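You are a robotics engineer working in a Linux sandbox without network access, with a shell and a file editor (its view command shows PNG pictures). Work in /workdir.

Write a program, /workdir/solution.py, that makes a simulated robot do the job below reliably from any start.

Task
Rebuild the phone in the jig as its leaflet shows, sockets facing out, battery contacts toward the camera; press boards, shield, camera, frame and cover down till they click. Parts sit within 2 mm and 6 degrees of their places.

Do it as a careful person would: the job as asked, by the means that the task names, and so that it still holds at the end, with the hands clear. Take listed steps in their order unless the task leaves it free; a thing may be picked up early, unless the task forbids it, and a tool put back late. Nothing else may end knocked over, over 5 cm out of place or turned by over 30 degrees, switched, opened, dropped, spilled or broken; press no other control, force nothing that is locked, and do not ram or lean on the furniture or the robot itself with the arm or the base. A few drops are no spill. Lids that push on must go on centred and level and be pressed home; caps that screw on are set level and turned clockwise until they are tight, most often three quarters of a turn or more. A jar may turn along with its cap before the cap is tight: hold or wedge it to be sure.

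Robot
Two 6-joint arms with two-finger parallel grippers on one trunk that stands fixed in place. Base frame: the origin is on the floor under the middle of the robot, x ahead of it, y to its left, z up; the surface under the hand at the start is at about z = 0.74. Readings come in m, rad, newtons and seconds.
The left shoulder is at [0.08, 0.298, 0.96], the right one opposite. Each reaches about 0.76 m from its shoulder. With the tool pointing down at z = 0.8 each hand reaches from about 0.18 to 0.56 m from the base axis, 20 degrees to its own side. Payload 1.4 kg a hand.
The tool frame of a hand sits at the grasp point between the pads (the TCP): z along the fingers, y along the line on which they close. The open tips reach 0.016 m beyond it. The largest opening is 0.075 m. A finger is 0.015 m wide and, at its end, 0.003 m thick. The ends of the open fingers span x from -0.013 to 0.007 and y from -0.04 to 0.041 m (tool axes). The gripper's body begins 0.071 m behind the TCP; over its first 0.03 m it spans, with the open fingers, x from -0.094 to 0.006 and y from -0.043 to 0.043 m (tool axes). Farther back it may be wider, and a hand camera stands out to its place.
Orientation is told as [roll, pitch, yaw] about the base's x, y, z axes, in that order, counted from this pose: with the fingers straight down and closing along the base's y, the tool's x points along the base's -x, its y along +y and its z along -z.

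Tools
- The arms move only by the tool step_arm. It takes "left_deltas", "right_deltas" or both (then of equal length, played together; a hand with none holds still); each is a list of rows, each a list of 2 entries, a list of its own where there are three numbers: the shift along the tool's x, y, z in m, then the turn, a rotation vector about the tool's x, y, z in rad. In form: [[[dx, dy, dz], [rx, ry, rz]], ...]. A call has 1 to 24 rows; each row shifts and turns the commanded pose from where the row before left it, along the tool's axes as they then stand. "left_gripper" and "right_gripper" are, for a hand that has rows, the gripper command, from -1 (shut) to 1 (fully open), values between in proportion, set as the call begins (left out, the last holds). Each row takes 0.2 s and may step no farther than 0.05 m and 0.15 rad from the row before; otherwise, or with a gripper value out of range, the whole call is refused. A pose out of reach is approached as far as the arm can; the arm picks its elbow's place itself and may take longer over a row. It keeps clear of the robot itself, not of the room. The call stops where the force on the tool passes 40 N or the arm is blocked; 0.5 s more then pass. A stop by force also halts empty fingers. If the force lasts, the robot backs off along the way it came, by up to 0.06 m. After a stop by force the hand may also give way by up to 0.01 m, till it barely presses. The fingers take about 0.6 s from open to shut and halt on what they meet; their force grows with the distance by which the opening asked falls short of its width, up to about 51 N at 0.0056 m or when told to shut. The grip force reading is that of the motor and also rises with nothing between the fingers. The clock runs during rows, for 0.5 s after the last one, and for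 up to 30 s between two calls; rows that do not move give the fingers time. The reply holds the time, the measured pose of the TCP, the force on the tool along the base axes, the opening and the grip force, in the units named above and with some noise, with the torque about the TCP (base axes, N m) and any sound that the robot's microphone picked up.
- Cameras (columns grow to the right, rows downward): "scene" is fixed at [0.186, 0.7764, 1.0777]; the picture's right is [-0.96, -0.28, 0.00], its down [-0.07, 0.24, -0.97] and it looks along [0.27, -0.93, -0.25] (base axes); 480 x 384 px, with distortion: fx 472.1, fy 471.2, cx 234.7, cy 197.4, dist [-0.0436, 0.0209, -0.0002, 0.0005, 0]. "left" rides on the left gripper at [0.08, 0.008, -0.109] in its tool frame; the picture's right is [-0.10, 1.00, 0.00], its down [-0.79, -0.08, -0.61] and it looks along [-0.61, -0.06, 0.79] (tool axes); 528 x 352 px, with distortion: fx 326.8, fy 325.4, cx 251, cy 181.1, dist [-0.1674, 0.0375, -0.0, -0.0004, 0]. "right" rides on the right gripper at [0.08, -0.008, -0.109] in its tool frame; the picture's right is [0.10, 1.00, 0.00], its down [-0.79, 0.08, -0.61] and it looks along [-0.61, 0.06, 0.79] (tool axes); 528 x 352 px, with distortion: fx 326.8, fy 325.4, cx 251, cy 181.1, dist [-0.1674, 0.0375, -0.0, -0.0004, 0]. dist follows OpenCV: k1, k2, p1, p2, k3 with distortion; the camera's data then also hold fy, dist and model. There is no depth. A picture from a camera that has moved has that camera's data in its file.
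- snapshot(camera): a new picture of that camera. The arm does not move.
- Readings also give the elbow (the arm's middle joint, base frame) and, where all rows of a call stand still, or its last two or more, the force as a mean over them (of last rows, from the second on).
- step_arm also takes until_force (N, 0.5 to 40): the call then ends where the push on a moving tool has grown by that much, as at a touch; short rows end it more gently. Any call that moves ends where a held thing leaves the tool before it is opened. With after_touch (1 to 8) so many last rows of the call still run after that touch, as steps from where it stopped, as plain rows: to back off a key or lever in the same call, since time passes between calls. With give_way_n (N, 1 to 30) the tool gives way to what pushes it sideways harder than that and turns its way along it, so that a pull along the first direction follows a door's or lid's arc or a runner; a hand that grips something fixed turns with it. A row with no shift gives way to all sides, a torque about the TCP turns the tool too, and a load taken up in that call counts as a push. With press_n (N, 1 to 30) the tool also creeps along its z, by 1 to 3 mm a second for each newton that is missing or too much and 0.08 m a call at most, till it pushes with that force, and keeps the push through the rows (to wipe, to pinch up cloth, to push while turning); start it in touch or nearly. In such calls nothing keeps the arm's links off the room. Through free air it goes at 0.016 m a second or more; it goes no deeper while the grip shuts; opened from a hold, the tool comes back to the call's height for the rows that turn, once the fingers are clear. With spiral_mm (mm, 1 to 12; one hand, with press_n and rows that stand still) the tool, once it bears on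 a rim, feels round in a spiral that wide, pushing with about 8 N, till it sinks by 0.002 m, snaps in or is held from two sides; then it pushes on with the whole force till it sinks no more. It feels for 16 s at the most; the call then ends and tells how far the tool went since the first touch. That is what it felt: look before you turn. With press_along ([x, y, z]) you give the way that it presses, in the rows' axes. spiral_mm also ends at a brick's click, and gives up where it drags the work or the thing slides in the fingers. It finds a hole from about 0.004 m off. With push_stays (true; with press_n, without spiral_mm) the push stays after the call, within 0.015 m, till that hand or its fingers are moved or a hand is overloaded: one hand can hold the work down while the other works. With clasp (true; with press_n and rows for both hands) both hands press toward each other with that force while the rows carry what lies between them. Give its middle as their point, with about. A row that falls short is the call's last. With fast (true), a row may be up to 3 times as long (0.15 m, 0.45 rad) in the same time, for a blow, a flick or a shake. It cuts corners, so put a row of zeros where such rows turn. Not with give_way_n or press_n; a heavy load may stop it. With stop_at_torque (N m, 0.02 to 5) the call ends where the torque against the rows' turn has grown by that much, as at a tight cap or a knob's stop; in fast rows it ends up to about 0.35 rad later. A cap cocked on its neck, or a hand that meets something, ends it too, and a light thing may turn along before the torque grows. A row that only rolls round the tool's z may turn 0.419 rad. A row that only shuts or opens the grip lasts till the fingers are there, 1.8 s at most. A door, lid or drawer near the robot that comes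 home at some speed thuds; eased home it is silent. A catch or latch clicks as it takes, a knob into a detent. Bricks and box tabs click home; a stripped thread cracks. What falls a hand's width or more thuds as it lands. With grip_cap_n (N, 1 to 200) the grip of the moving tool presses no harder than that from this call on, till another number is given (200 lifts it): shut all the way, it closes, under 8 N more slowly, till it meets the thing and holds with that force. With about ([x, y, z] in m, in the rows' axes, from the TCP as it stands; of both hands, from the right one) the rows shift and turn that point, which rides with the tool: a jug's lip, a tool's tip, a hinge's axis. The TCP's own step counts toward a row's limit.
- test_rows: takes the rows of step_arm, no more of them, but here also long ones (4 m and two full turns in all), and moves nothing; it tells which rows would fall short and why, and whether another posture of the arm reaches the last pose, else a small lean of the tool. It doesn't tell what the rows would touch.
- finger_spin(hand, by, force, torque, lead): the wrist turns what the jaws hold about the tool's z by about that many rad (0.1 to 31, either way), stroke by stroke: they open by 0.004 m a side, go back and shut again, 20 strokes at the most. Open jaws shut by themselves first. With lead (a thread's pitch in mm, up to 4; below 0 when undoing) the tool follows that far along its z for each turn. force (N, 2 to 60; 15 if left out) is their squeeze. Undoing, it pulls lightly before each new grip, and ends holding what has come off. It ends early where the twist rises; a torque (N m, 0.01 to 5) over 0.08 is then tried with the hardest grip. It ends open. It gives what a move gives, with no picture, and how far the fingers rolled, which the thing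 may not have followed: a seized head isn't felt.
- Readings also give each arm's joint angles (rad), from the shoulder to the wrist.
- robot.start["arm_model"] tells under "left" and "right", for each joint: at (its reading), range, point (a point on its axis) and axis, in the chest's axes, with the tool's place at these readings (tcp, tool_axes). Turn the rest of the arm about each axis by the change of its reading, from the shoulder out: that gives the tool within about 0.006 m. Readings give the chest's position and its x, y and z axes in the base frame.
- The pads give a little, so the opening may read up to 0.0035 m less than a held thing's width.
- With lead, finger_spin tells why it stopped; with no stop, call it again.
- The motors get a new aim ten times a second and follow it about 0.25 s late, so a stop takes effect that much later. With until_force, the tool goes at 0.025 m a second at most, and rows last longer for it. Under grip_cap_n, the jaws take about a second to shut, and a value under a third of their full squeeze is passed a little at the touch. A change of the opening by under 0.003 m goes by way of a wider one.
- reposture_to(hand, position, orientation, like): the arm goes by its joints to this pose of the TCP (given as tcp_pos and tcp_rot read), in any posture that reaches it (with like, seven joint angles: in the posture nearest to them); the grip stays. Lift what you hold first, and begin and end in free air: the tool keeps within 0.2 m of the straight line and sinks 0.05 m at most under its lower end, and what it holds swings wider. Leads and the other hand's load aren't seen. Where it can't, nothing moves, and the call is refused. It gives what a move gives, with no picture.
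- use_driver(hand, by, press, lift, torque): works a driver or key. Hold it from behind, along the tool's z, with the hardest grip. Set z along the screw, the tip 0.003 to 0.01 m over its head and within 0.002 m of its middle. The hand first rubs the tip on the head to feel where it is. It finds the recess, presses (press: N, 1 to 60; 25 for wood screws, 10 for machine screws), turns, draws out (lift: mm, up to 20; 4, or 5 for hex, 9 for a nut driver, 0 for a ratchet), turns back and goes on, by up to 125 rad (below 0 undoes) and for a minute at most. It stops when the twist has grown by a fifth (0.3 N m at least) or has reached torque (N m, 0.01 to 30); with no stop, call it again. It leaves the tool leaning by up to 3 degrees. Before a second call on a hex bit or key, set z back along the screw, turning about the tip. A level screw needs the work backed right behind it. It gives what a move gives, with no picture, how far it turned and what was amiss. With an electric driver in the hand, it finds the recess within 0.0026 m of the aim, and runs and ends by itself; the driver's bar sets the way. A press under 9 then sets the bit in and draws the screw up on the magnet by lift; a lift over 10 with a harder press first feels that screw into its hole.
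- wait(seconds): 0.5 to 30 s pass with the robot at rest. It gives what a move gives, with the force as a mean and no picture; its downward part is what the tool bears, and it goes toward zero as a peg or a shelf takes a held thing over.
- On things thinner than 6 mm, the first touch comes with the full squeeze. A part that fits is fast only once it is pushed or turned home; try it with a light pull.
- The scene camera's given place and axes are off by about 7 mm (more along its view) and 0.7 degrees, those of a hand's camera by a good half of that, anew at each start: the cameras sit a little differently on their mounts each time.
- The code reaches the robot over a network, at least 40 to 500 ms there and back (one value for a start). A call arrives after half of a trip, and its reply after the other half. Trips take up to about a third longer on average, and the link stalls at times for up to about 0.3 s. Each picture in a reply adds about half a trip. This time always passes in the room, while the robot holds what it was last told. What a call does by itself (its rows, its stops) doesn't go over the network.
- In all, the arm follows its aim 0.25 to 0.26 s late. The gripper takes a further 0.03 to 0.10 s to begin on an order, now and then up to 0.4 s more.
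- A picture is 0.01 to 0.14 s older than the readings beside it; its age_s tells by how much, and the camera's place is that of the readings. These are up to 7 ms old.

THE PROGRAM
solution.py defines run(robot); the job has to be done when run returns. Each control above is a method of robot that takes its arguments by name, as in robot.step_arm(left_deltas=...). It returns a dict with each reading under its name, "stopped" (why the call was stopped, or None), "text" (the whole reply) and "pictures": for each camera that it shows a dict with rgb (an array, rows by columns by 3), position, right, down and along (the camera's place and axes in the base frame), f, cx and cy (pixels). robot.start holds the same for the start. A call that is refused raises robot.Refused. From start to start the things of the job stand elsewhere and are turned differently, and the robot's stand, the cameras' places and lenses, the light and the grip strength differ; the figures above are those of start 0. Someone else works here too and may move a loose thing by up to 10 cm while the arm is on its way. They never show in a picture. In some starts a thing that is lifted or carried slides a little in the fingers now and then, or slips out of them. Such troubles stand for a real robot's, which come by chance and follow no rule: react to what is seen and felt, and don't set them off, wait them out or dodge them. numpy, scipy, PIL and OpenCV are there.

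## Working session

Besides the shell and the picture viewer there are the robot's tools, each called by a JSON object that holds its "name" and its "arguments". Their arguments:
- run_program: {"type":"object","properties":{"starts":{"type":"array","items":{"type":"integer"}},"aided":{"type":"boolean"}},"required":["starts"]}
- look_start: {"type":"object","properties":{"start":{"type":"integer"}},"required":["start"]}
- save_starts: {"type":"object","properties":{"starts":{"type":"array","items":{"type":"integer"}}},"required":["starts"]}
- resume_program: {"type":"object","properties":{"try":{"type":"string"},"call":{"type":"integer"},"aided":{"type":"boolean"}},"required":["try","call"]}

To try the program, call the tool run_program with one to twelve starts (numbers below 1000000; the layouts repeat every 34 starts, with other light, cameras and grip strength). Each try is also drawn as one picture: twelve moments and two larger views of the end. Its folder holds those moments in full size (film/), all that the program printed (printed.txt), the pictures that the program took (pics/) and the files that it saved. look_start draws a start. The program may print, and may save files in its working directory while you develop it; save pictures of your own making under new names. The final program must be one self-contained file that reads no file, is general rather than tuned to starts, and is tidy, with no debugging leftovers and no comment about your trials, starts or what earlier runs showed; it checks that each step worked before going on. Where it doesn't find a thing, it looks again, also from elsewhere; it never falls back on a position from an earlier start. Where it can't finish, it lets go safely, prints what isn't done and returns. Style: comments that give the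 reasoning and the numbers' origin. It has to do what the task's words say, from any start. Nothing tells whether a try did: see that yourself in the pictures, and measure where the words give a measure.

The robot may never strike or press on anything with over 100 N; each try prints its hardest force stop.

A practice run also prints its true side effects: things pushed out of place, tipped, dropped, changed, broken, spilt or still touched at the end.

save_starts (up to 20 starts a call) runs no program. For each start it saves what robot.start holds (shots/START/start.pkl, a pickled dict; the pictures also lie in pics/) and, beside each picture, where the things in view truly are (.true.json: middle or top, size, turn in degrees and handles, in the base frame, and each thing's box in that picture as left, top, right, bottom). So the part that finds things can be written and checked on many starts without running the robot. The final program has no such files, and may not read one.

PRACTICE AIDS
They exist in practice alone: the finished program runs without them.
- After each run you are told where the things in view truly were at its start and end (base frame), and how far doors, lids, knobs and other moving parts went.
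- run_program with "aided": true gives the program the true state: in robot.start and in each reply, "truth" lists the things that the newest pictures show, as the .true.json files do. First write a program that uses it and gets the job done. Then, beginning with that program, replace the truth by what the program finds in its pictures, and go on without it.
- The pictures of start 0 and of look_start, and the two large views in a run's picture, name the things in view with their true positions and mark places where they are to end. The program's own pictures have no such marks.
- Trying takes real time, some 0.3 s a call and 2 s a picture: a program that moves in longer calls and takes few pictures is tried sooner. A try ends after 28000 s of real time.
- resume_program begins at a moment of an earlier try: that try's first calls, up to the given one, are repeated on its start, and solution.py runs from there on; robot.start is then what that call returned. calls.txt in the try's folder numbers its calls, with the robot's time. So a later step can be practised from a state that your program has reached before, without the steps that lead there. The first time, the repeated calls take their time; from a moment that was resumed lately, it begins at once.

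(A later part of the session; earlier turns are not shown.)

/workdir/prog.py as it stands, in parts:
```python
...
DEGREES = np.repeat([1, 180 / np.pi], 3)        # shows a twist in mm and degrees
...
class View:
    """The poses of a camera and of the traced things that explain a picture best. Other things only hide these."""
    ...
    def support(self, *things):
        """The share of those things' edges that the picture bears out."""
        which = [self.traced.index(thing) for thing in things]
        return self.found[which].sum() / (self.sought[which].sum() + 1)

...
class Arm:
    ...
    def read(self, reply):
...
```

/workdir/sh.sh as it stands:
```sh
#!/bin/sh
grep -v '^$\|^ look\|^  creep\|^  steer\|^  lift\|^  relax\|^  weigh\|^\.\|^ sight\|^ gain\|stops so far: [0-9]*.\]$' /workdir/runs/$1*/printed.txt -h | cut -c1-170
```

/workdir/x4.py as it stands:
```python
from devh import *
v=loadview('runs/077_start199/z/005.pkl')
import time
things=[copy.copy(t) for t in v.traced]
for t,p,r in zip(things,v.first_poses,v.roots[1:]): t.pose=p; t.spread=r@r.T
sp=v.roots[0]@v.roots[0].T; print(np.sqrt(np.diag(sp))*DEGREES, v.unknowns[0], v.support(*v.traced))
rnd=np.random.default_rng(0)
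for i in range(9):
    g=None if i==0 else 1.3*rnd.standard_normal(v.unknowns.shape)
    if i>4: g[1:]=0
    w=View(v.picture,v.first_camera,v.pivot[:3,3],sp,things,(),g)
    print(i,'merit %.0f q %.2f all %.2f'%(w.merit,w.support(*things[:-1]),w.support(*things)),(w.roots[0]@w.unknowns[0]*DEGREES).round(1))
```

View /workdir/v/m.png

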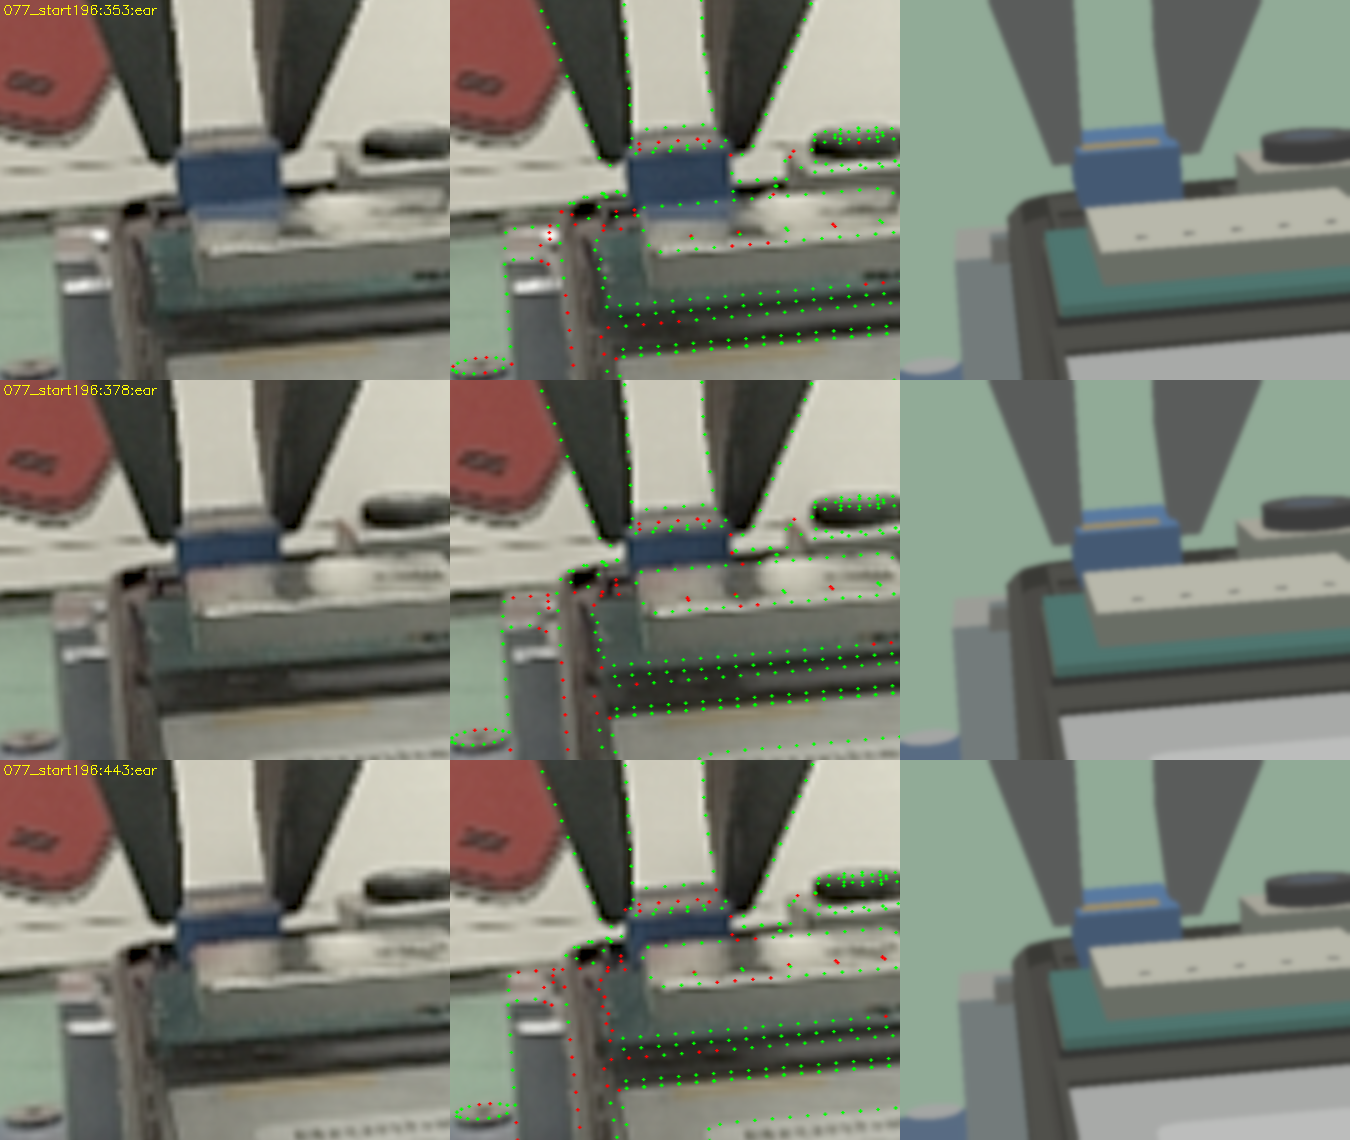

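```bash
cd /workdir; cat > x5.py <<'E'
import glob,re,numpy as np,collections
D=collections.defaultdict(list)
for f in sorted(glob.glob('runs/06[89]*/printed.txt')+glob.glob('runs/07*/printed.txt')):
    L=open(f).read().split('\n'); name=None; cur=None
    for l in L:
        m=re.match(r'pick\[\d+\] (.*) (left|right) (-?\d+) (\d+)',l)
        if m: name=m.group(1); tilt=int(m.group(4)); arm=m.group(2)[0]
        m=re.match(r'hover\[(\d+)\]\s+edge \[(.*?)\] F .* tips \[(.*?)\]',l)
        if m and name: cur=dict(f=f[5:17],n=int(m.group(1)),tilt=tilt,arm=arm,hov=np.array(m.group(2).split(),float),rub=None,truth=None,st=0)
        if l.startswith('  steer') and cur: cur['st']+=1
        m=re.match(r'rubbed\[(\d+)\]\s+edge \[(.*?)\]',l)
        if m and cur: cur['rub']=np.array(m.group(2).split(),float); D[name].append(cur)
        m=re.match(r'\s+TRUTH\[\d+\] (.*) xy \[(.*?)\] yaw (\S+) tilt (\S+)',l)
        if m and cur and m.group(1)==name and cur['truth'] is None and cur['rub'] is not None: cur['truth']=np.array(m.group(2).split(),float)
for k,v in D.items():
    for lo,hi in ((20,35),(40,45),(50,50)):
        w=[c for c in v if lo<=c['tilt']<=hi]
        if w: print(k[:6],lo,len(w),'y',' '.join('%.1f/%d'%(c['rub'][1],c['st']) for c in w))
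E
python3 x5.py
cat >> x4.py <<'E'
print('continue')
w=v
for i in range(4):
    g=w.unknowns.copy(); g[1:]=0
    w=View(v.picture,v.first_camera,v.pivot[:3,3],sp,things,(),g)
    print(i,'merit %.0f q %.2f all %.2f'%(w.merit,w.support(*things[:-1]),w.support(*things)),(w.roots[0]@w.unknowns[0]*DEGREES).round(1))
rnd=np.random.default_rng(0)
for i in range(10):
    g=1.3*rnd.standard_normal(v.unknowns.shape)
    w=View(v.picture,v.first_camera,v.pivot[:3,3],sp,things,(),g)
    print(i,'merit %.0f q %.2f all %.2f'%(w.merit,w.support(*things[:-1]),w.support(*things)),(w.roots[0]@w.unknowns[0]*DEGREES).round(1))
E
python3 x4.py | sed -n '/continue/,$p'
```

```text
logic  20 19 y 0.4/2 0.3/1 -0.3/2 0.3/1 0.5/1 -0.5/1 0.8/3 0.5/1 0.5/1 0.7/1 -0.4/2 0.4/4 0.5/2 0.1/3 0.5/1 -0.5/1 -0.3/1 -0.4/1 0.1/2
logic  40 11 y -0.3/4 -0.7/0 -0.5/0 -0.1/1 -0.2/2 -0.2/1 -0.5/9 0.1/1 0.3/2 0.3/0 0.6/2
logic  50 15 y 0.3/2 -0.5/1 -0.3/2 -0.5/2 -0.5/2 0.4/2 0.6/1 0.5/3 0.3/2 -0.4/1 0.6/1 0.6/1 -0.4/1 0.2/1 0.5/1
buzzer 20 21 y 0.6/2 0.3/11 0.7/4 -0.4/3 0.0/1 -0.3/1 0.1/3 -0.3/2 0.4/2 0.2/10 0.3/3 -0.4/4 -0.6/2 -0.3/5 -0.3/6 -0.5/5 -0.1/1 0.0/1 -0.0/3 0.2/2 0.3/1
buzzer 40 8 y -0.2/3 0.6/4 -0.4/1 -0.3/3 -0.1/2 -0.6/1 0.7/2 0.7/1
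buzzer 50 2 y 0.5/2 -0.2/1
camera 20 23 y 0.1/1 0.1/2 0.2/3 0.6/2 0.5/3 -0.4/1 -0.1/2 0.2/2 0.6/2 0.9/2 0.4/2 -0.1/2 0.1/2 0.1/1 0.4/1 -0.3/2 0.4/3 0.1/2 0.1/2 -0.5/1 0.0/2 0.1/2 0.3/2
camera 40 13 y 0.1/2 0.5/1 0.9/3 0.3/5 0.6/2 -0.1/0 0.4/2 0.4/2 -0.1/2 0.8/1 1.1/3 0.2/2 0.3/2
camera 50 3 y -0.4/1 0.4/3 -0.4/2
earpho 20 10 y 0.2/1 -0.4/1 0.0/2 0.1/3 0.1/11 0.0/1 -0.0/2 -0.6/4 0.1/2 -0.3/1
earpho 40 12 y 0.5/3 -0.9/4 -0.0/1 -0.2/2 -0.1/1 -0.3/3 -0.8/1 0.6/3 0.3/1 0.2/11 0.4/3 -0.9/4
earpho 50 5 y -0.0/10 0.2/3 0.4/2 -0.9/4 -0.5/1
port b 20 21 y -0.2/2 -0.1/2 0.0/2 0.1/4 0.1/1 -0.1/1 -0.2/3 0.0/3 -0.4/2 0.1/2 -0.9/1 0.2/3 -0.5/1 0.2/2 -0.2/2 0.7/1 -0.1/2 -0.2/2 0.2/2 -0.7/0 0.2/1
port b 40 1 y -0.3/1
speake 20 21 y -0.1/5 -0.6/3 0.0/5 -0.0/2 -0.3/7 -0.8/5 0.4/4 -1.0/10 0.4/7 -0.7/6 0.1/4 -0.4/5 -0.8/4 -0.5/2 -0.7/2 -0.7/3 -0.7/1 -0.4/3 -0.1/6 -0.4/2 -0.3/3
speake 40 1 y 0.2/2
batter 20 21 y 0.3/15 -1.3/2 -0.5/3 0.4/3 -1.1/4 0.6/4 -1.0/7 -0.6/4 -0.6/1 -0.3/3 0.4/6 -0.6/1 -0.2/3 0.4/1 1.0/2 -1.0/4 -0.5/2 -0.2/4 -1.0/1 -0.5/1 -1.4/8
batter 40 1 y -0.4/3
continue
0 merit 281 q 0.76 all 0.79 [-12.9   9.5   0.8   2.1   1.6   0.8]
1 merit 282 q 0.76 all 0.79 [-12.9   9.5   0.8   2.1   1.6   0.8]
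2 merit 282 q 0.76 all 0.79 [-12.9   9.5   0.8   2.1   1.6   0.8]
3 merit 282 q 0.76 all 0.79 [-12.9   9.5   0.8   2.1   1.6   0.8]
0 merit 139 q 0.44 all 0.55 [-7.8  4.2 -1.4  2.   0.7 -0. ]
1 merit 81 q 0.30 all 0.45 [-2.4 -4.6 -0.4  1.1  0.6 -0.9]
2 merit 81 q 0.30 all 0.45 [-2.4 -4.6 -0.4  1.1  0.6 -0.9]
3 merit 133 q 0.42 all 0.54 [-8.3  3.7  0.1  1.4  0.9 -0.5]
4 merit 10 q 0.08 all 0.32 [ 2.1  4.5  1.1 -0.3 -0.5  0.5]
5 merit 20 q 0.06 all 0.35 [11.   4.3  6.1  0.1 -0.2 -0.3]
6 merit 66 q 0.27 all 0.42 [-0.3 -7.3 -0.9  1.4  0.6 -0.6]
7 merit 20 q 0.06 all 0.35 [10.9  5.3  5.7 -0.2 -0.4  0.1]
8 merit 48 q 0.22 all 0.39 [  2.3 -11.3  -1.2   1.2   0.2  -1.1]
9 merit 11 q 0.08 all 0.33 [ 2.1  4.5  1.1 -0.3 -0.5  0.5]
```

```bash
cd /workdir; cat > x6.py <<'E'
import glob,re,numpy as np,collections
for f in sorted(glob.glob('runs/069*/printed.txt')+glob.glob('runs/07*/printed.txt')):
    L=open(f).read().split('\n'); name=None; cur=None
    for l in L:
        m=re.match(r'pick\[\d+\] (.*) (left|right) (-?\d+) (\d+)',l)
        if m: name=m.group(1); tilt=int(m.group(4))
        m=re.match(r'hover\[(\d+)\]\s+edge \[(.*?)\] F .* tips \[(.*?)\]',l)
        if m and name: cur=[]
        m=re.match(r'\.look\[(\d+)\]\s+edge \[(.*?)\] F \[(.*?)\]',l)
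        if m and cur is not None: cur.append('(%s %s %s|%s)'%(*m.group(2).split()[:3],m.group(3).split()[2]))
        if (l.startswith('rubbed') or 'does not go in' in l) and cur is not None:
            if len(cur)>4: print(f[5:17],name[:4],tilt,'OK' if l[0]=='r' else 'FAIL',''.join(cur))
            cur=None
E
python3 x6.py
```

```text
069_start136 spea 20 OK (0.7 1.5 1.9|0.2)(0.4 1. 1.9|0.4)(-0.6 -0.9 1.5|-0.1)(0.4 0.4 1.2|1.)(0.1 -0.1 0.1|0.)
069_start136 batt 20 OK (-0.5 -0.2 6.2|-0.5)(-0.6 1. 6.6|0.)(-1.9 -0.6 8.3|-1.1)(0.1 0.3 6.6|0.4)(0.1 0.1 6.7|3.4)(0. 0.2 6.9|3.2)(0. 0.2 6.8|3.6)(-0.1 0.1 7.|5.3)(-0.1 0.1 7.|5.3)(0. 0.3 7.|6.1)(0. 0.3 7.|6.7)(0.1 0.4 6.9|7.1)(0.1 0.3 6.8|5.9)(0.1 0.3 6.9|5.9)(0.1 0.3 6.9|5.9)
069_start137 buzz 35 OK (-0.2 0.7 2.6|0.3)(-0.1 -0.6 0.9|1.2)(-1.4 0.4 1.3|2.6)(-0.7 0.6 1.2|2.4)(-0.7 0.7 1.2|4.1)(-0.7 0.7 1.2|4.2)(-0.6 0.7 1.2|3.4)(-0.6 0.8 1.2|4.8)(-0.6 0.8 1.2|5.4)(-0.4 0.9 1.1|4.6)(0. 0.3 0.3|4.4)
069_start138 spea 20 OK (0.6 0. 1.5|0.6)(0.4 0. 1.3|3.4)(0.4 0. 1.3|4.4)(0.4 0. 1.3|5.5)(0.4 0. 0.2|3.7)
069_start139 earp 50 OK (0.1 -0.3 1.6|1.6)(0.1 -0.3 1.6|4.1)(0.1 -0.3 1.6|4.1)(0.2 -0.1 1.5|4.4)(0.2 -0.1 1.5|6.6)(0.3 -0.1 1.5|5.)(0.2 -0.1 1.5|6.4)(0.2 -0.1 1.6|5.1)(0.2 0. 1.6|6.4)(0.2 -0. 1.6|6.4)
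069_start141 spea 25 OK (0.6 -0.6 1.5|2.4)(0.7 0.4 1.6|2.1)(0.6 0.4 1.5|4.4)(0.5 0.2 1.5|4.5)(0.4 0.1 1.4|5.5)(0.4 0. 1.3|5.7)(0.3 -0.3 0.4|4.)
069_start142 spea 20 OK (1.4 1.7 2.2|1.7)(0.6 0.9 2.|2.5)(0.7 0.9 1.9|3.6)(0.7 0.8 1.9|3.7)(-0.2 -0.8 0.9|0.9)
069_start145 batt 20 OK (1.2 -1.3 6.9|-0.2)(2.2 -1. 6.2|2.9)(1.9 -1.1 6.2|3.1)(1.7 -1.2 6.2|4.)(1.4 -1.2 6.3|4.9)(1. -1.1 6.3|5.9)(-0.7 -1. 3.8|4.3)
069_start147 spea 30 OK (-0.8 2. 3.4|0.7)(0.1 0.7 2.|1.8)(0. 0.8 2.|3.1)(-0.1 0.8 1.9|3.)(-0.2 0.9 1.9|4.6)(-0.3 1. 1.8|3.6)(-0.4 0.9 1.8|4.)(-0.4 0.6 1.8|4.)(-0.4 0.5 1.8|4.6)(0.4 -1. 0.1|2.7)
069_start149 spea 30 OK (0.2 0.5 2.8|1.2)(0.3 0.5 1.5|2.9)(0.2 0.5 1.5|3.4)(0.3 0.4 1.5|5.1)(0.3 0.4 1.4|4.6)(0.2 0.4 1.4|5.9)(0.2 0.4 1.2|5.8)
069_start157 logi 40 OK (-0.2 -1.1 0.7|0.5)(-0.3 -2.4 1.1|1.1)(-0.1 -1.2 0.6|1.)(-0.1 -1. 0.3|-0.1)(-0.3 -2.2 0.8|0.8)(-0.2 -2. 0.6|0.1)(-0.1 -1.8 0.4|1.2)(-0.1 -0.9 0.5|2.2)(-0.1 -0.5 0.2|2.)
069_start161 earp 35 OK (0.5 0. 1.7|2.7)(0.3 0.1 1.8|2.7)(0.4 0. 1.7|4.7)(0.4 0.1 1.7|5.1)(0.4 0.1 1.7|4.6)(0.4 0. 1.6|5.9)(0.3 0. 1.6|4.9)(0.3 0.1 1.5|6.9)(0.3 0.1 1.5|5.6)(0.3 0.1 1.5|5.6)(0.3 0.1 1.5|5.6)
069_start161 buzz 35 OK (0.2 0.2 1.2|1.8)(0.4 0.4 1.1|2.9)(0.4 0.4 1.1|3.8)(0.4 0.4 1.1|4.7)(0.4 0.3 1.1|5.1)(0.4 0.3 1.1|5.4)(0.3 0.2 1.|6.3)(0.4 0.3 1.|6.1)(0.3 0.2 1.|4.7)(0.3 0.2 1.|6.1)
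069_start161 spea 20 OK (1.4 1.5 2.1|2.1)(1.2 1.4 2.1|3.)(1. 1.2 2.|2.6)(0.6 0.6 1.9|1.8)(-0.4 -0.7 1.2|2.3)(-0.3 -0.7 1.|1.)
073_start38/ came 40 OK (-1. 1.5 4.5|-0.3)(-0.2 0.5 2.1|-0.6)(-0.3 0.8 2.4|0.4)(0.2 0.1 1.1|0.6)(0.2 0.3 0.9|1.4)
075_start177 batt 20 OK (-1.9 2.3 8.8|-0.7)(0.4 1.1 7.9|1.1)(-0.5 -0.6 5.9|0.3)(0.1 -1.7 4.2|-0.6)(0.1 -1.5 4.2|0.6)(0. 0.4 4.1|0.3)
075_start178 spea 20 OK (-0. -0.8 2.5|-1.2)(-1.2 1.5 2.8|0.5)(0.2 0.9 1.7|1.6)(0.2 0.9 1.6|1.)(0.5 -0.4 0.3|1.1)
075_start185 buzz 35 OK (1.2 0. 1.5|2.)(1.1 -0. 1.6|2.2)(1. 0.1 1.5|4.)(1. 0.1 1.5|3.8)(-0. -0.3 0.7|5.)
075_start186 buzz 30 OK (-0.1 -0.5 2.9|-0.6)(-0.7 1.7 1.3|2.8)(-0.4 0.3 2.2|1.)(-0.7 0.8 1.|1.9)(-0.8 0.9 1.|1.5)(-0.1 -0.3 1.|1.2)
075_start187 buzz 35 OK (0.5 0.6 1.7|1.1)(0.9 1.2 1.7|2.)(0.9 1.3 1.6|3.1)(0.8 1.2 1.7|3.1)(-0.1 -0.5 0.7|3.9)
075_start189 spea 20 OK (-0.5 0.3 1.6|1.)(0.6 0.2 1.5|4.1)(0.6 0.2 1.5|4.4)(0.5 0.1 1.4|3.9)(0.5 0.2 1.3|5.3)(0.3 -0.1 0.4|3.3)
075_start192 batt 20 OK (-0.9 0.6 7.1|0.9)(-0.9 0.7 7.1|2.1)(-0.8 0.8 6.3|2.6)(0.8 -3. 5.1|1.)(0.8 -2.9 4.4|2.2)(0.8 -2.8 4.3|2.7)(0.5 -2.3 4.4|0.9)(0.2 -1.4 4.3|2.)
077_start184 earp 45 OK (0.5 -0.5 1.5|1.7)(-0.3 0.4 1.8|2.7)(-0.4 0.4 1.9|4.)(-0.4 0.3 1.8|3.9)(-0.5 0.3 1.8|5.7)(-0.5 0.3 1.7|6.1)(-0.5 0.3 1.6|4.7)(-0.4 0.4 1.6|6.9)(-0.4 0.2 1.5|4.7)(-0.4 0.2 1.5|6.2)(-0.3 0.2 1.4|5.2)
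077_start196 earp 50 FAIL (0. -0.3 2.3|0.8)(0.4 0.7 2.3|1.7)(0.9 0.9 2.2|4.2)(1. 0.7 3.3|1.9)(-0.4 1.2 3.3|2.4)(-0.3 1.4 2.1|3.4)(-0.2 1.3 2.|5.4)(0. 1.1 2.|3.9)(0.1 0.9 1.9|2.8)(0.1 -0.4 1.9|3.4)(0.2 -0.5 2.|6.8)(0.3 -0.2 2.|3.7)(0.5 0.3 2.|5.4)(0.5 0.6 2.|6.)(0.3 0.8 2.|4.8)(0.3 0.8 1.9|5.6)
```

```bash
cd /workdir; for r in 069_start139 069_start161 077_start184; do echo "## $r"; grep -v '^$' runs/$r/printed.txt | sed -n '/^===== earphone/,/^===== port/p' | grep '^hover\|^rubbed\|^INSPECT\|TRUTH\|^picked\|NUDGE\|^The' | cut -c1-150; done; grep -v '^$' runs/077_start184/printed.txt | sed -n '/^===== earphone/,$p' | grep '^  steer\|^\.look' | tail -12 | cut -c1-230; ./sh.sh 069_start161 | sed -n '/^===== buzzer/,/^===== cam/p';  ./sh.sh 069_start136 | sed -n '/^===== batt/,/^===== cov/p'
```

```text
## 069_start139
picked[315] tip [-0.  -0.9  2.6] rot [ 0.1 -0.1  0. ] 8.0
   TRUTH[315] buzzer xy [-0.1  0.3] yaw 0.0 tilt 1 [0.768, 0.773] chassis [0.573, -0.052, 0.767] -90.0
hover[354]  edge [-1.  -0.9  4.4 -0.1 -0.   0. ] F [-4.4  3.2  1.5] tips [ 0.1 -0.7  2.3] 8.0
INSPECT[375] buzzer [-0.4 -0.7 -0.2  0.3 -0.2  0. ] sd [0.3 0.3 0.1 0.9 0.9 2. ] False 0
   TRUTH[375] buzzer xy [-0.1  0.3] yaw 0.0 tilt 0 [0.767, 0.772] chassis [0.573, -0.052, 0.767] -90.0
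The buzzer lies 0.8 mm and 0.4 degrees off its place.
hover[386]  edge [-0.   0.4  4.1 -0.1  0.2  0.3] F [-0.9  1.2  1.5] tips [ 0.2 -0.4  2.3] 8.0
rubbed[432]  edge [ 0.2 -0.   1.6  1.2  0.7  0. ] F [-2.2 -0.2  6.4] tips [ 0.2 -0.4  2.2] 8.0
INSPECT[442] earphone socket [ 0.6  0.5  0.1  0.4 -0.4  0.8] sd [0.2 0.3 0.1 0.7 0.9 0.9] False 0
   TRUTH[442] earphone socket xy [0.6 0.6] yaw 0.0 tilt 0 [0.767, 0.772] chassis [0.573, -0.052, 0.767] -90.0
   TRUTH[442] buzzer xy [-0.1  0.3] yaw 0.0 tilt 0 [0.767, 0.772] chassis [0.573, -0.052, 0.767] -90.0
The earphone socket lies 0.8 mm and 1.0 degrees off its place.
## 069_start161
picked[234] tip [ 0.  -0.1  1.4] rot [-0.5 -0.2  0.1] 7.7
   TRUTH[234] buzzer xy [33.9 -2.7] yaw 186.0 tilt 90 [0.739, 0.752] chassis [0.573, 0.098, 0.767] -90.0
hover[254]  edge [ 0.5 -0.5  1.7 -0.7  0.4 -0.2] F [ 8.2 -3.5 -0.5] tips [-0.1 -0.1  1.5] 7.7
INSPECT[272] buzzer [-0.1  0.   0.   0.   0.   0. ] sd [1.  1.  0.7 4.  4.  3. ] False 0
   TRUTH[272] buzzer xy [33.9 -2.7] yaw 186.0 tilt 90 [0.739, 0.752] chassis [0.573, 0.098, 0.767] -90.0
   TRUTH[272] earphone socket xy [ 47.6 -32.4] yaw 15.0 tilt 5 [0.811, 0.817] chassis [0.573, 0.098, 0.767] -90.0
hover[282]  edge [-0.1 -0.8  5.  -0.1 -0.1  0.2] F [-0.6 -1.2  0.8] tips [-0.1 -0.3  1.5] 7.7
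rubbed[333]  edge [ 0.3  0.1  1.5 -0.8  0.1 -0.1] F [-0.5 -1.1  5.6] tips [-0.2 -0.9  1.7] 7.7
INSPECT[343] earphone socket [-0.1  0.4  0.   0.2 -0.2  0.2] sd [0.2 0.2 0.1 0.7 0.9 1.1] False 0
   TRUTH[343] earphone socket xy [-0.5  0.6] yaw 0.0 tilt 0 [0.767, 0.772] chassis [0.573, 0.098, 0.767] -90.0
The earphone socket lies 0.4 mm and 0.3 degrees off its place.
   TRUTH[351] buzzer xy [33.9 -2.7] yaw 186.0 tilt 90 [0.739, 0.752] chassis [0.573, 0.098, 0.767] -90.0
picked[394] tip [-0.3 -1.5  0.4] rot [-1.3  1.7 -0.1] 10.1
hover[421]  edge [ 0.5  0.8  1.7  6.4 -2.9 -0.2] F [-6.3  2.2  0. ] tips [-0.4 -1.2  1.2] 10.1
picked[473] tip [-0.2  0.1  0.8] rot [-1.7 -3.4  0.3] 9.9
hover[483]  edge [ 0.2  0.2  2.6 -0.1 -0.2  0.1] F [ 0.4 -1.1  0.1] tips [-0.1  0.2  0.8] 9.9
rubbed[542]  edge [ 0.3  0.2  1.   1.3 -0.4  0. ] F [ 4.5 -2.   6.1] tips [-0.2  0.2  0.7] 9.9
INSPECT[552] buzzer [ 0.1  0.3  0.1  4.7 -4.8  0. ] sd [0.2 0.2 0.2 0.6 0.6 0.8] False 0
   TRUTH[552] buzzer xy [-1.1 -0.7] yaw 263.0 tilt 9 [0.767, 0.774] chassis [0.573, 0.098, 0.767] -90.0
The buzzer lies 0.3 mm and 6.7 degrees off its place.
## 077_start184
picked[273] tip [ 0.1 -1.   2.3] rot [ 0.2 -0.1  0.1] 7.8
   TRUTH[273] buzzer xy [-0.1  0.3] yaw 1.0 tilt 8 [0.767, 0.773] chassis [0.573, -0.052, 0.767] -90.0
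hover[287]  edge [-0.1  0.1  2.3  0.   0.3  0. ] F [-0.6  0.3  0.7] tips [ 0.  -1.2  2.1] 7.8
INSPECT[307] buzzer [ 0.2 -0.5 -0.1  0.6  0.5  0. ] sd [0.2 0.2 0.1 0.8 0.9 2. ] False 0
   TRUTH[307] buzzer xy [-0.1  0.3] yaw 2.0 tilt 0 [0.767, 0.772] chassis [0.573, -0.052, 0.767] -90.0
The buzzer lies 0.5 mm and 0.8 degrees off its place.
hover[317]  edge [-0.4  0.4  4.2  0.4  0.4 -0.3] F [-3.5 -1.4  1.5] tips [-0.  -1.   2.1] 7.8
rubbed[377]  edge [-0.3  0.2  1.4  0.8 -0.7  0.1] F [1.1 1.3 5.2] tips [-0.  -1.1  2. ] 7.8
INSPECT[387] earphone socket [-0.  -0.1  0.   0.2  0.2 -0.4] sd [0.2 0.3 0.1 0.6 0.8 1.2] False 0
   TRUTH[387] earphone socket xy [-0.4 -0.4] yaw 0.0 tilt 0 [0.767, 0.772] chassis [0.573, -0.052, 0.767] -90.0
   TRUTH[387] buzzer xy [-0.1 -0.7] yaw 0.0 tilt 0 [0.767, 0.772] chassis [0.573, -0.052, 0.767] -90.0
The earphone socket lies 0.1 mm and 0.5 degrees off its place.
.look[353]  edge [-0.5  0.3  1.7 -0.4  0.  -0.2] F [-6.9 -2.   6.1] tips [ 0.  -1.1  1.9] 7.8
  steer[353] (-0.5 0.3 1.8|4.1 -7.7 5.7) (-0.5 0.3 1.9|2.0 -4.1 4.4) (-0.5 0.3 2.2|-0.1 -1.3 5.4) (-0.5 0.3 2.0|0.9 -3.0 5.7) (-0.1 0.6 1.7|3.0 -7.3 6.0) (-0.1 0.4 1.8|1.7 -7.0 6.1)
.look[361]  edge [-0.5  0.3  1.6  0.  -0.3  0. ] F [0.3 0.  4.7] tips [ 0.  -1.1  1.9] 7.8
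  steer[361] (-0.5 0.3 1.7|1.7 -7.0 6.1) (-0.3 0.6 2.2|-0.5 0.7 3.1) (-0.1 0.4 1.7|-0.1 -1.8 5.7) (0.2 0.2 1.8|0.9 -3.0 5.7) (0.3 0.4 1.7|0.4 -1.7 5.2) (0.4 0.3 1.8|0.0 0.2 4.8) (0.4 0.3 1.8|0.0 0.3 4.7)
.look[367]  edge [-0.4  0.4  1.6  0.3 -0.4  0.1] F [-6.  -1.   6.9] tips [-0.  -1.1  1.9] 7.8
  steer[367] (-0.5 0.3 1.6|0.0 0.3 4.7) (-0.6 0.3 1.4|1.3 -2.6 6.1) (-0.2 0.7 1.4|-0.4 -3.6 5.2) (-0.2 0.8 1.4|3.0 -6.5 6.4) (-0.3 1.0 1.4|2.7 -9.2 8.3) (-0.3 1.0 1.5|0.8 -6.0 6.9)
.look[373]  edge [-0.4  0.2  1.5  0.5 -0.6  0. ] F [0.1 1.5 4.7] tips [ 0.  -1.1  1.9] 7.8
  steer[373] (-0.4 0.4 1.6|0.8 -6.0 6.9) (-0.3 0.3 1.6|2.4 -5.0 5.5) (-0.2 0.2 1.7|0.3 -3.2 5.1) (0.1 0.3 1.6|0.9 -4.3 3.8) (0.3 0.3 1.8|-1.2 0.6 6.3) (0.2 0.0 1.6|-1.5 0.2 4.7)
.look[375]  edge [-0.4  0.2  1.5  0.7 -0.7  0. ] F [0.2 0.7 6.2] tips [ 0.  -1.1  2. ] 7.8
  steer[375] (-0.4 0.2 1.5|-1.5 0.2 4.7) (-0.3 0.2 1.4|-0.7 0.2 6.2)
.look[377]  edge [-0.3  0.2  1.4  0.8 -0.7  0.1] F [1.1 1.3 5.2] tips [-0.  -1.1  2. ] 7.8
  steer[377] (-0.4 0.2 1.5|-0.7 0.2 6.2) (-0.3 0.1 1.4|-1.3 1.2 5.2)
===== buzzer
pick[126] buzzer left 0 35
picked[145] tip [-0.1 -1.4  0.7] rot [-0.5  0.1 -0.3] 9.9
hover[161]  edge [-0.2 -1.   1.3 -0.8  0.4 -0.1] F [-4.2  2.   0.2] tips [-0.2 -1.1  0.7] 9.9
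rubbed[169]  edge [ 0.4  0.4  1.  -0.1 -0.2 -0. ] F [-2.7  1.   1. ] tips [-0.2 -1.1  0.7] 9.9
INSPECT[177] buzzer [ 0.3 -0.2  0.1 -4.4 -4.7  0. ] sd [0.2 0.3 0.1 0.6 0.6 0.8] False 0
   TRUTH[177] buzzer xy [0.9 0.3] yaw -7.0 tilt 8 [0.767, 0.774] chassis [0.573, 0.098, 0.767] -90.0
The buzzer lies 0.3 mm and 6.5 degrees off its place.
===== camera
===== buzzer
SEARCH[343]
FOUND[351] [627.7  36.9 739.9  -0.2  -1.  -86.8]
   TRUTH[351] buzzer xy [33.9 -2.7] yaw 186.0 tilt 90 [0.739, 0.752] chassis [0.573, 0.098, 0.767] -90.0
pick[351] buzzer left 0 35
picked[394] tip [-0.3 -1.5  0.4] rot [-1.3  1.7 -0.1] 10.1
hover[421]  edge [ 0.5  0.8  1.7  6.4 -2.9 -0.2] F [-6.3  2.2  0. ] tips [-0.4 -1.2  1.2] 10.1
SETDOWN[421]
pick[435] buzzer left 0 35
picked[473] tip [-0.2  0.1  0.8] rot [-1.7 -3.4  0.3] 9.9
hover[483]  edge [ 0.2  0.2  2.6 -0.1 -0.2  0.1] F [ 0.4 -1.1  0.1] tips [-0.1  0.2  0.8] 9.9
rubbed[542]  edge [ 0.3  0.2  1.   1.3 -0.4  0. ] F [ 4.5 -2.   6.1] tips [-0.2  0.2  0.7] 9.9
INSPECT[552] buzzer [ 0.1  0.3  0.1  4.7 -4.8  0. ] sd [0.2 0.2 0.2 0.6 0.6 0.8] False 0
   TRUTH[552] buzzer xy [-1.1 -0.7] yaw 263.0 tilt 9 [0.767, 0.774] chassis [0.573, 0.098, 0.767] -90.0
The buzzer lies 0.3 mm and 6.7 degrees off its place.
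===== port board
pick[552] port board left 0 20
picked[580] tip [-0.1 -1.3  1.3] rot [-0.7  0.4  0.1] 8.3
hover[598]  edge [-0.3 -0.7  1.7 -0.7  0.2 -0.5] F [ 2.8 -1.4 -1.3] tips [ 0.4 -1.2  1.2] 8.3
   [608] t=809.6  ['heard: snap']
rubbed[608]  edge [-0.3  0.1  0.4 -0.4  0.4  0.5] F [ 2.6 -1.4  0. ] tips [ 0.4 -1.2  1.2] 8.3
INSPECT[616] port board [ 0.1 -0.1  0.  -1.9  0.2  0.7] sd [0.1 0.2 0.4 1.1 0.9 0.5] True 0
   TRUTH[616] port board xy [-0.5 -0. ] yaw 0.0 tilt 0 [0.767, 0.772] chassis [0.573, 0.098, 0.767] -90.0
   TRUTH[616] buzzer xy [-0.1  0.3] yaw 263.0 tilt 9 [0.767, 0.774] chassis [0.573, 0.098, 0.767] -90.0
The port board has clicked in 0.1 mm and 2.0 degrees off its place.
===== speaker
pick[616] speaker left 0 20
picked[633] tip [-0.   1.2  1.5] rot [ 0.8 -0.2  0.3] 16.2
hover[642]  edge [ 0.6 -0.3  3.3 -0.8  0.6 -0. ] F [-1.2  1.5 -1.2] tips [-0.1  1.1  1.6] 16.2
rubbed[675]  edge [-0.3 -0.7  1.  -0.9  0.9  0.3] F [-1.7  0.   1. ] tips [-0.1  1.   1.6] 16.2
INSPECT[685] speaker [-0.3  0.  -0.  -0.4 -0.  -0.1] sd [0.2 0.2 0.1 0.7 0.8 1. ] False 0
   TRUTH[685] speaker xy [-1.1  0. ] yaw 0.0 tilt 0 [0.767, 0.772] chassis [0.573, 0.098, 0.767] -90.0
   TRUTH[685] buzzer xy [-0.1 -0.7] yaw 262.0 tilt 9 [0.767, 0.774] chassis [0.573, 0.098, 0.767] -90.0
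The speaker lies 0.3 mm and 0.4 degrees off its place.
===== frame
pick[685] frame left 0 30
picked[704] tip [-0.2 -0.5  0.2] rot [-0.2  0.2 -0.1] 58.1
hover[715]  edge [ 0.6  3.2  5.4 -5.8 -0.1 -0.1] F [-0.5 -0.1  1. ] tips [ -0.1 -28.5   0.2] 58.1
hooked[760]  edge [-0.2 -0.5  0.1 -0.8  0.2 -0. ] F [-0.3  0.   2.5] tips [ -0.1 -28.6   0. ] 58.1
   [761] t=992.7  ['heard: snap']
INSPECT[772] frame [ 0.3  0.6 -0.5 -0.4  0.4  0. ] sd [0.1 0.1 0.1 0.1 0.2 0.1] True 0
   TRUTH[772] frame xy [-0.1  0.1] yaw 0.0 tilt 0 [0.766, 0.774] chassis [0.573, 0.098, 0.767] -90.0
   TRUTH[772] buzzer xy [-0.1 -0.7] yaw 261.0 tilt 5 [0.767, 0.773] chassis [0.573, 0.098, 0.767] -90.0
The frame has clicked in 0.0 mm and 0.7 degrees off its place.
===== battery
pick[772] battery left -90 20
picked[793] tip [-0.1  0.1  2.4] rot [ 0.1 -0.2  0.2] 45.0
hover[811]  edge [ 0.  -0.6  8.  -0.6  0.4  0.1] F [ 4.6 -1.7 -0.7] tips [0.1 0.  2.3] 45.0
rubbed[829]  edge [ 0.1 -0.3  4.9 -0.5  0.3 -0.2] F [1.4 0.3 1.5] tips [0.1 0.  2.2] 45.0
INSPECT[837] battery [ 0.3 -0.2 -0.   1.7 -0.6 -0.5] sd [0.2 0.2 0.1 0.2 0.3 0.3] False 0
   TRUTH[837] battery xy [-0.6 -0.3] yaw 0.0 tilt 0 [0.767, 0.774] chassis [0.573, 0.098, 0.767] -90.0
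   TRUTH[837] buzzer xy [-0.1 -0.7] yaw 261.0 tilt 5 [0.767, 0.773] chassis [0.573, 0.098, 0.767] -90.0
The battery lies 0.3 mm and 1.9 degrees off its place.
===== cover
pick[837] cover left 0 35
picked[860] tip [-0.1 -0.6  1.4] rot [-0.4  0.9 -0.3] 58.1
hover[874]  edge [-0.2  2.6  4.4 -6.1  0.  -0. ] F [-3.2  0.9  1.8] tips [ -0.  -28.4   1.3] 58.1
hooked[910]  edge [ 0.1 -0.8  0.5 -0.1 -0.1 -0.2] F [-0.8  0.2  1.8] tips [  0.1 -27.6   1.3] 58.1
   [912] t=1187.3  ['heard: snap']
INSPECT[922] cover [-0.4 -0.3 -0.1 -0.4 -0.1 -0.5] sd [0.1 0.1 0.2 0.1 0.2 0.1] True 0
   TRUTH[922] cover xy [-0.1  0.1] yaw 0.0 tilt 0 [0.771, 0.775] chassis [0.573, 0.098, 0.767] -90.0
   TRUTH[922] buzzer xy [-0.1 -0.7] yaw 263.0 tilt 5 [0.767, 0.773] chassis [0.573, 0.098, 0.767] -90.0
The cover has clicked in 0.5 mm and 0.6 degrees off its place.
POPPED 0 missing []
END calls 923 real 1949
===== battery
pick[575] battery left -90 20
picked[590] tip [-0.1  0.2  2.7] rot [ 0.4 -0.3  0.2] 45.1
hover[609]  edge [-0.5 -0.9  6.3 -0.7  0.2 -0. ] F [ 0.3 -0.8 -2.2] tips [0.3 0.1 2.5] 45.1
rubbed[683]  edge [ 0.1  0.3  6.9  1.7 -4.9  0.2] F [-0.2  1.9  5.9] tips [ 2.6 -0.1  1.2] 45.1
INSPECT[693] battery [ 2.1 -0.1  3.3  0.2 -9.2 -0.4] sd [0.2 0.2 0.2 0.2 0.4 0.3] False 0
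   TRUTH[693] battery xy [ 2.4 -0.3] yaw 0.0 tilt 10 [0.767, 0.78] chassis [0.523, 0.048, 0.767] -90.0
   TRUTH[693] buzzer xy [-0.1 -0.7] yaw 0.0 tilt 0 [0.767, 0.772] chassis [0.523, 0.048, 0.767] -90.0
NUDGE[693]
TOUCH[693] battery
INSPECT[738] battery [ 0.1 -0.4  0.1  0.5 -1.  -0.2] sd [0.2 0.2 0.1 0.2 0.4 0.3] False 0
   TRUTH[738] battery xy [ 0.4 -0.3] yaw 0.0 tilt 0 [0.767, 0.774] chassis [0.523, 0.048, 0.767] -90.0
   TRUTH[738] buzzer xy [-0.1 -0.7] yaw 0.0 tilt 0 [0.767, 0.772] chassis [0.523, 0.048, 0.767] -90.0
The battery lies 0.4 mm and 1.2 degrees off its place.
===== cover
```

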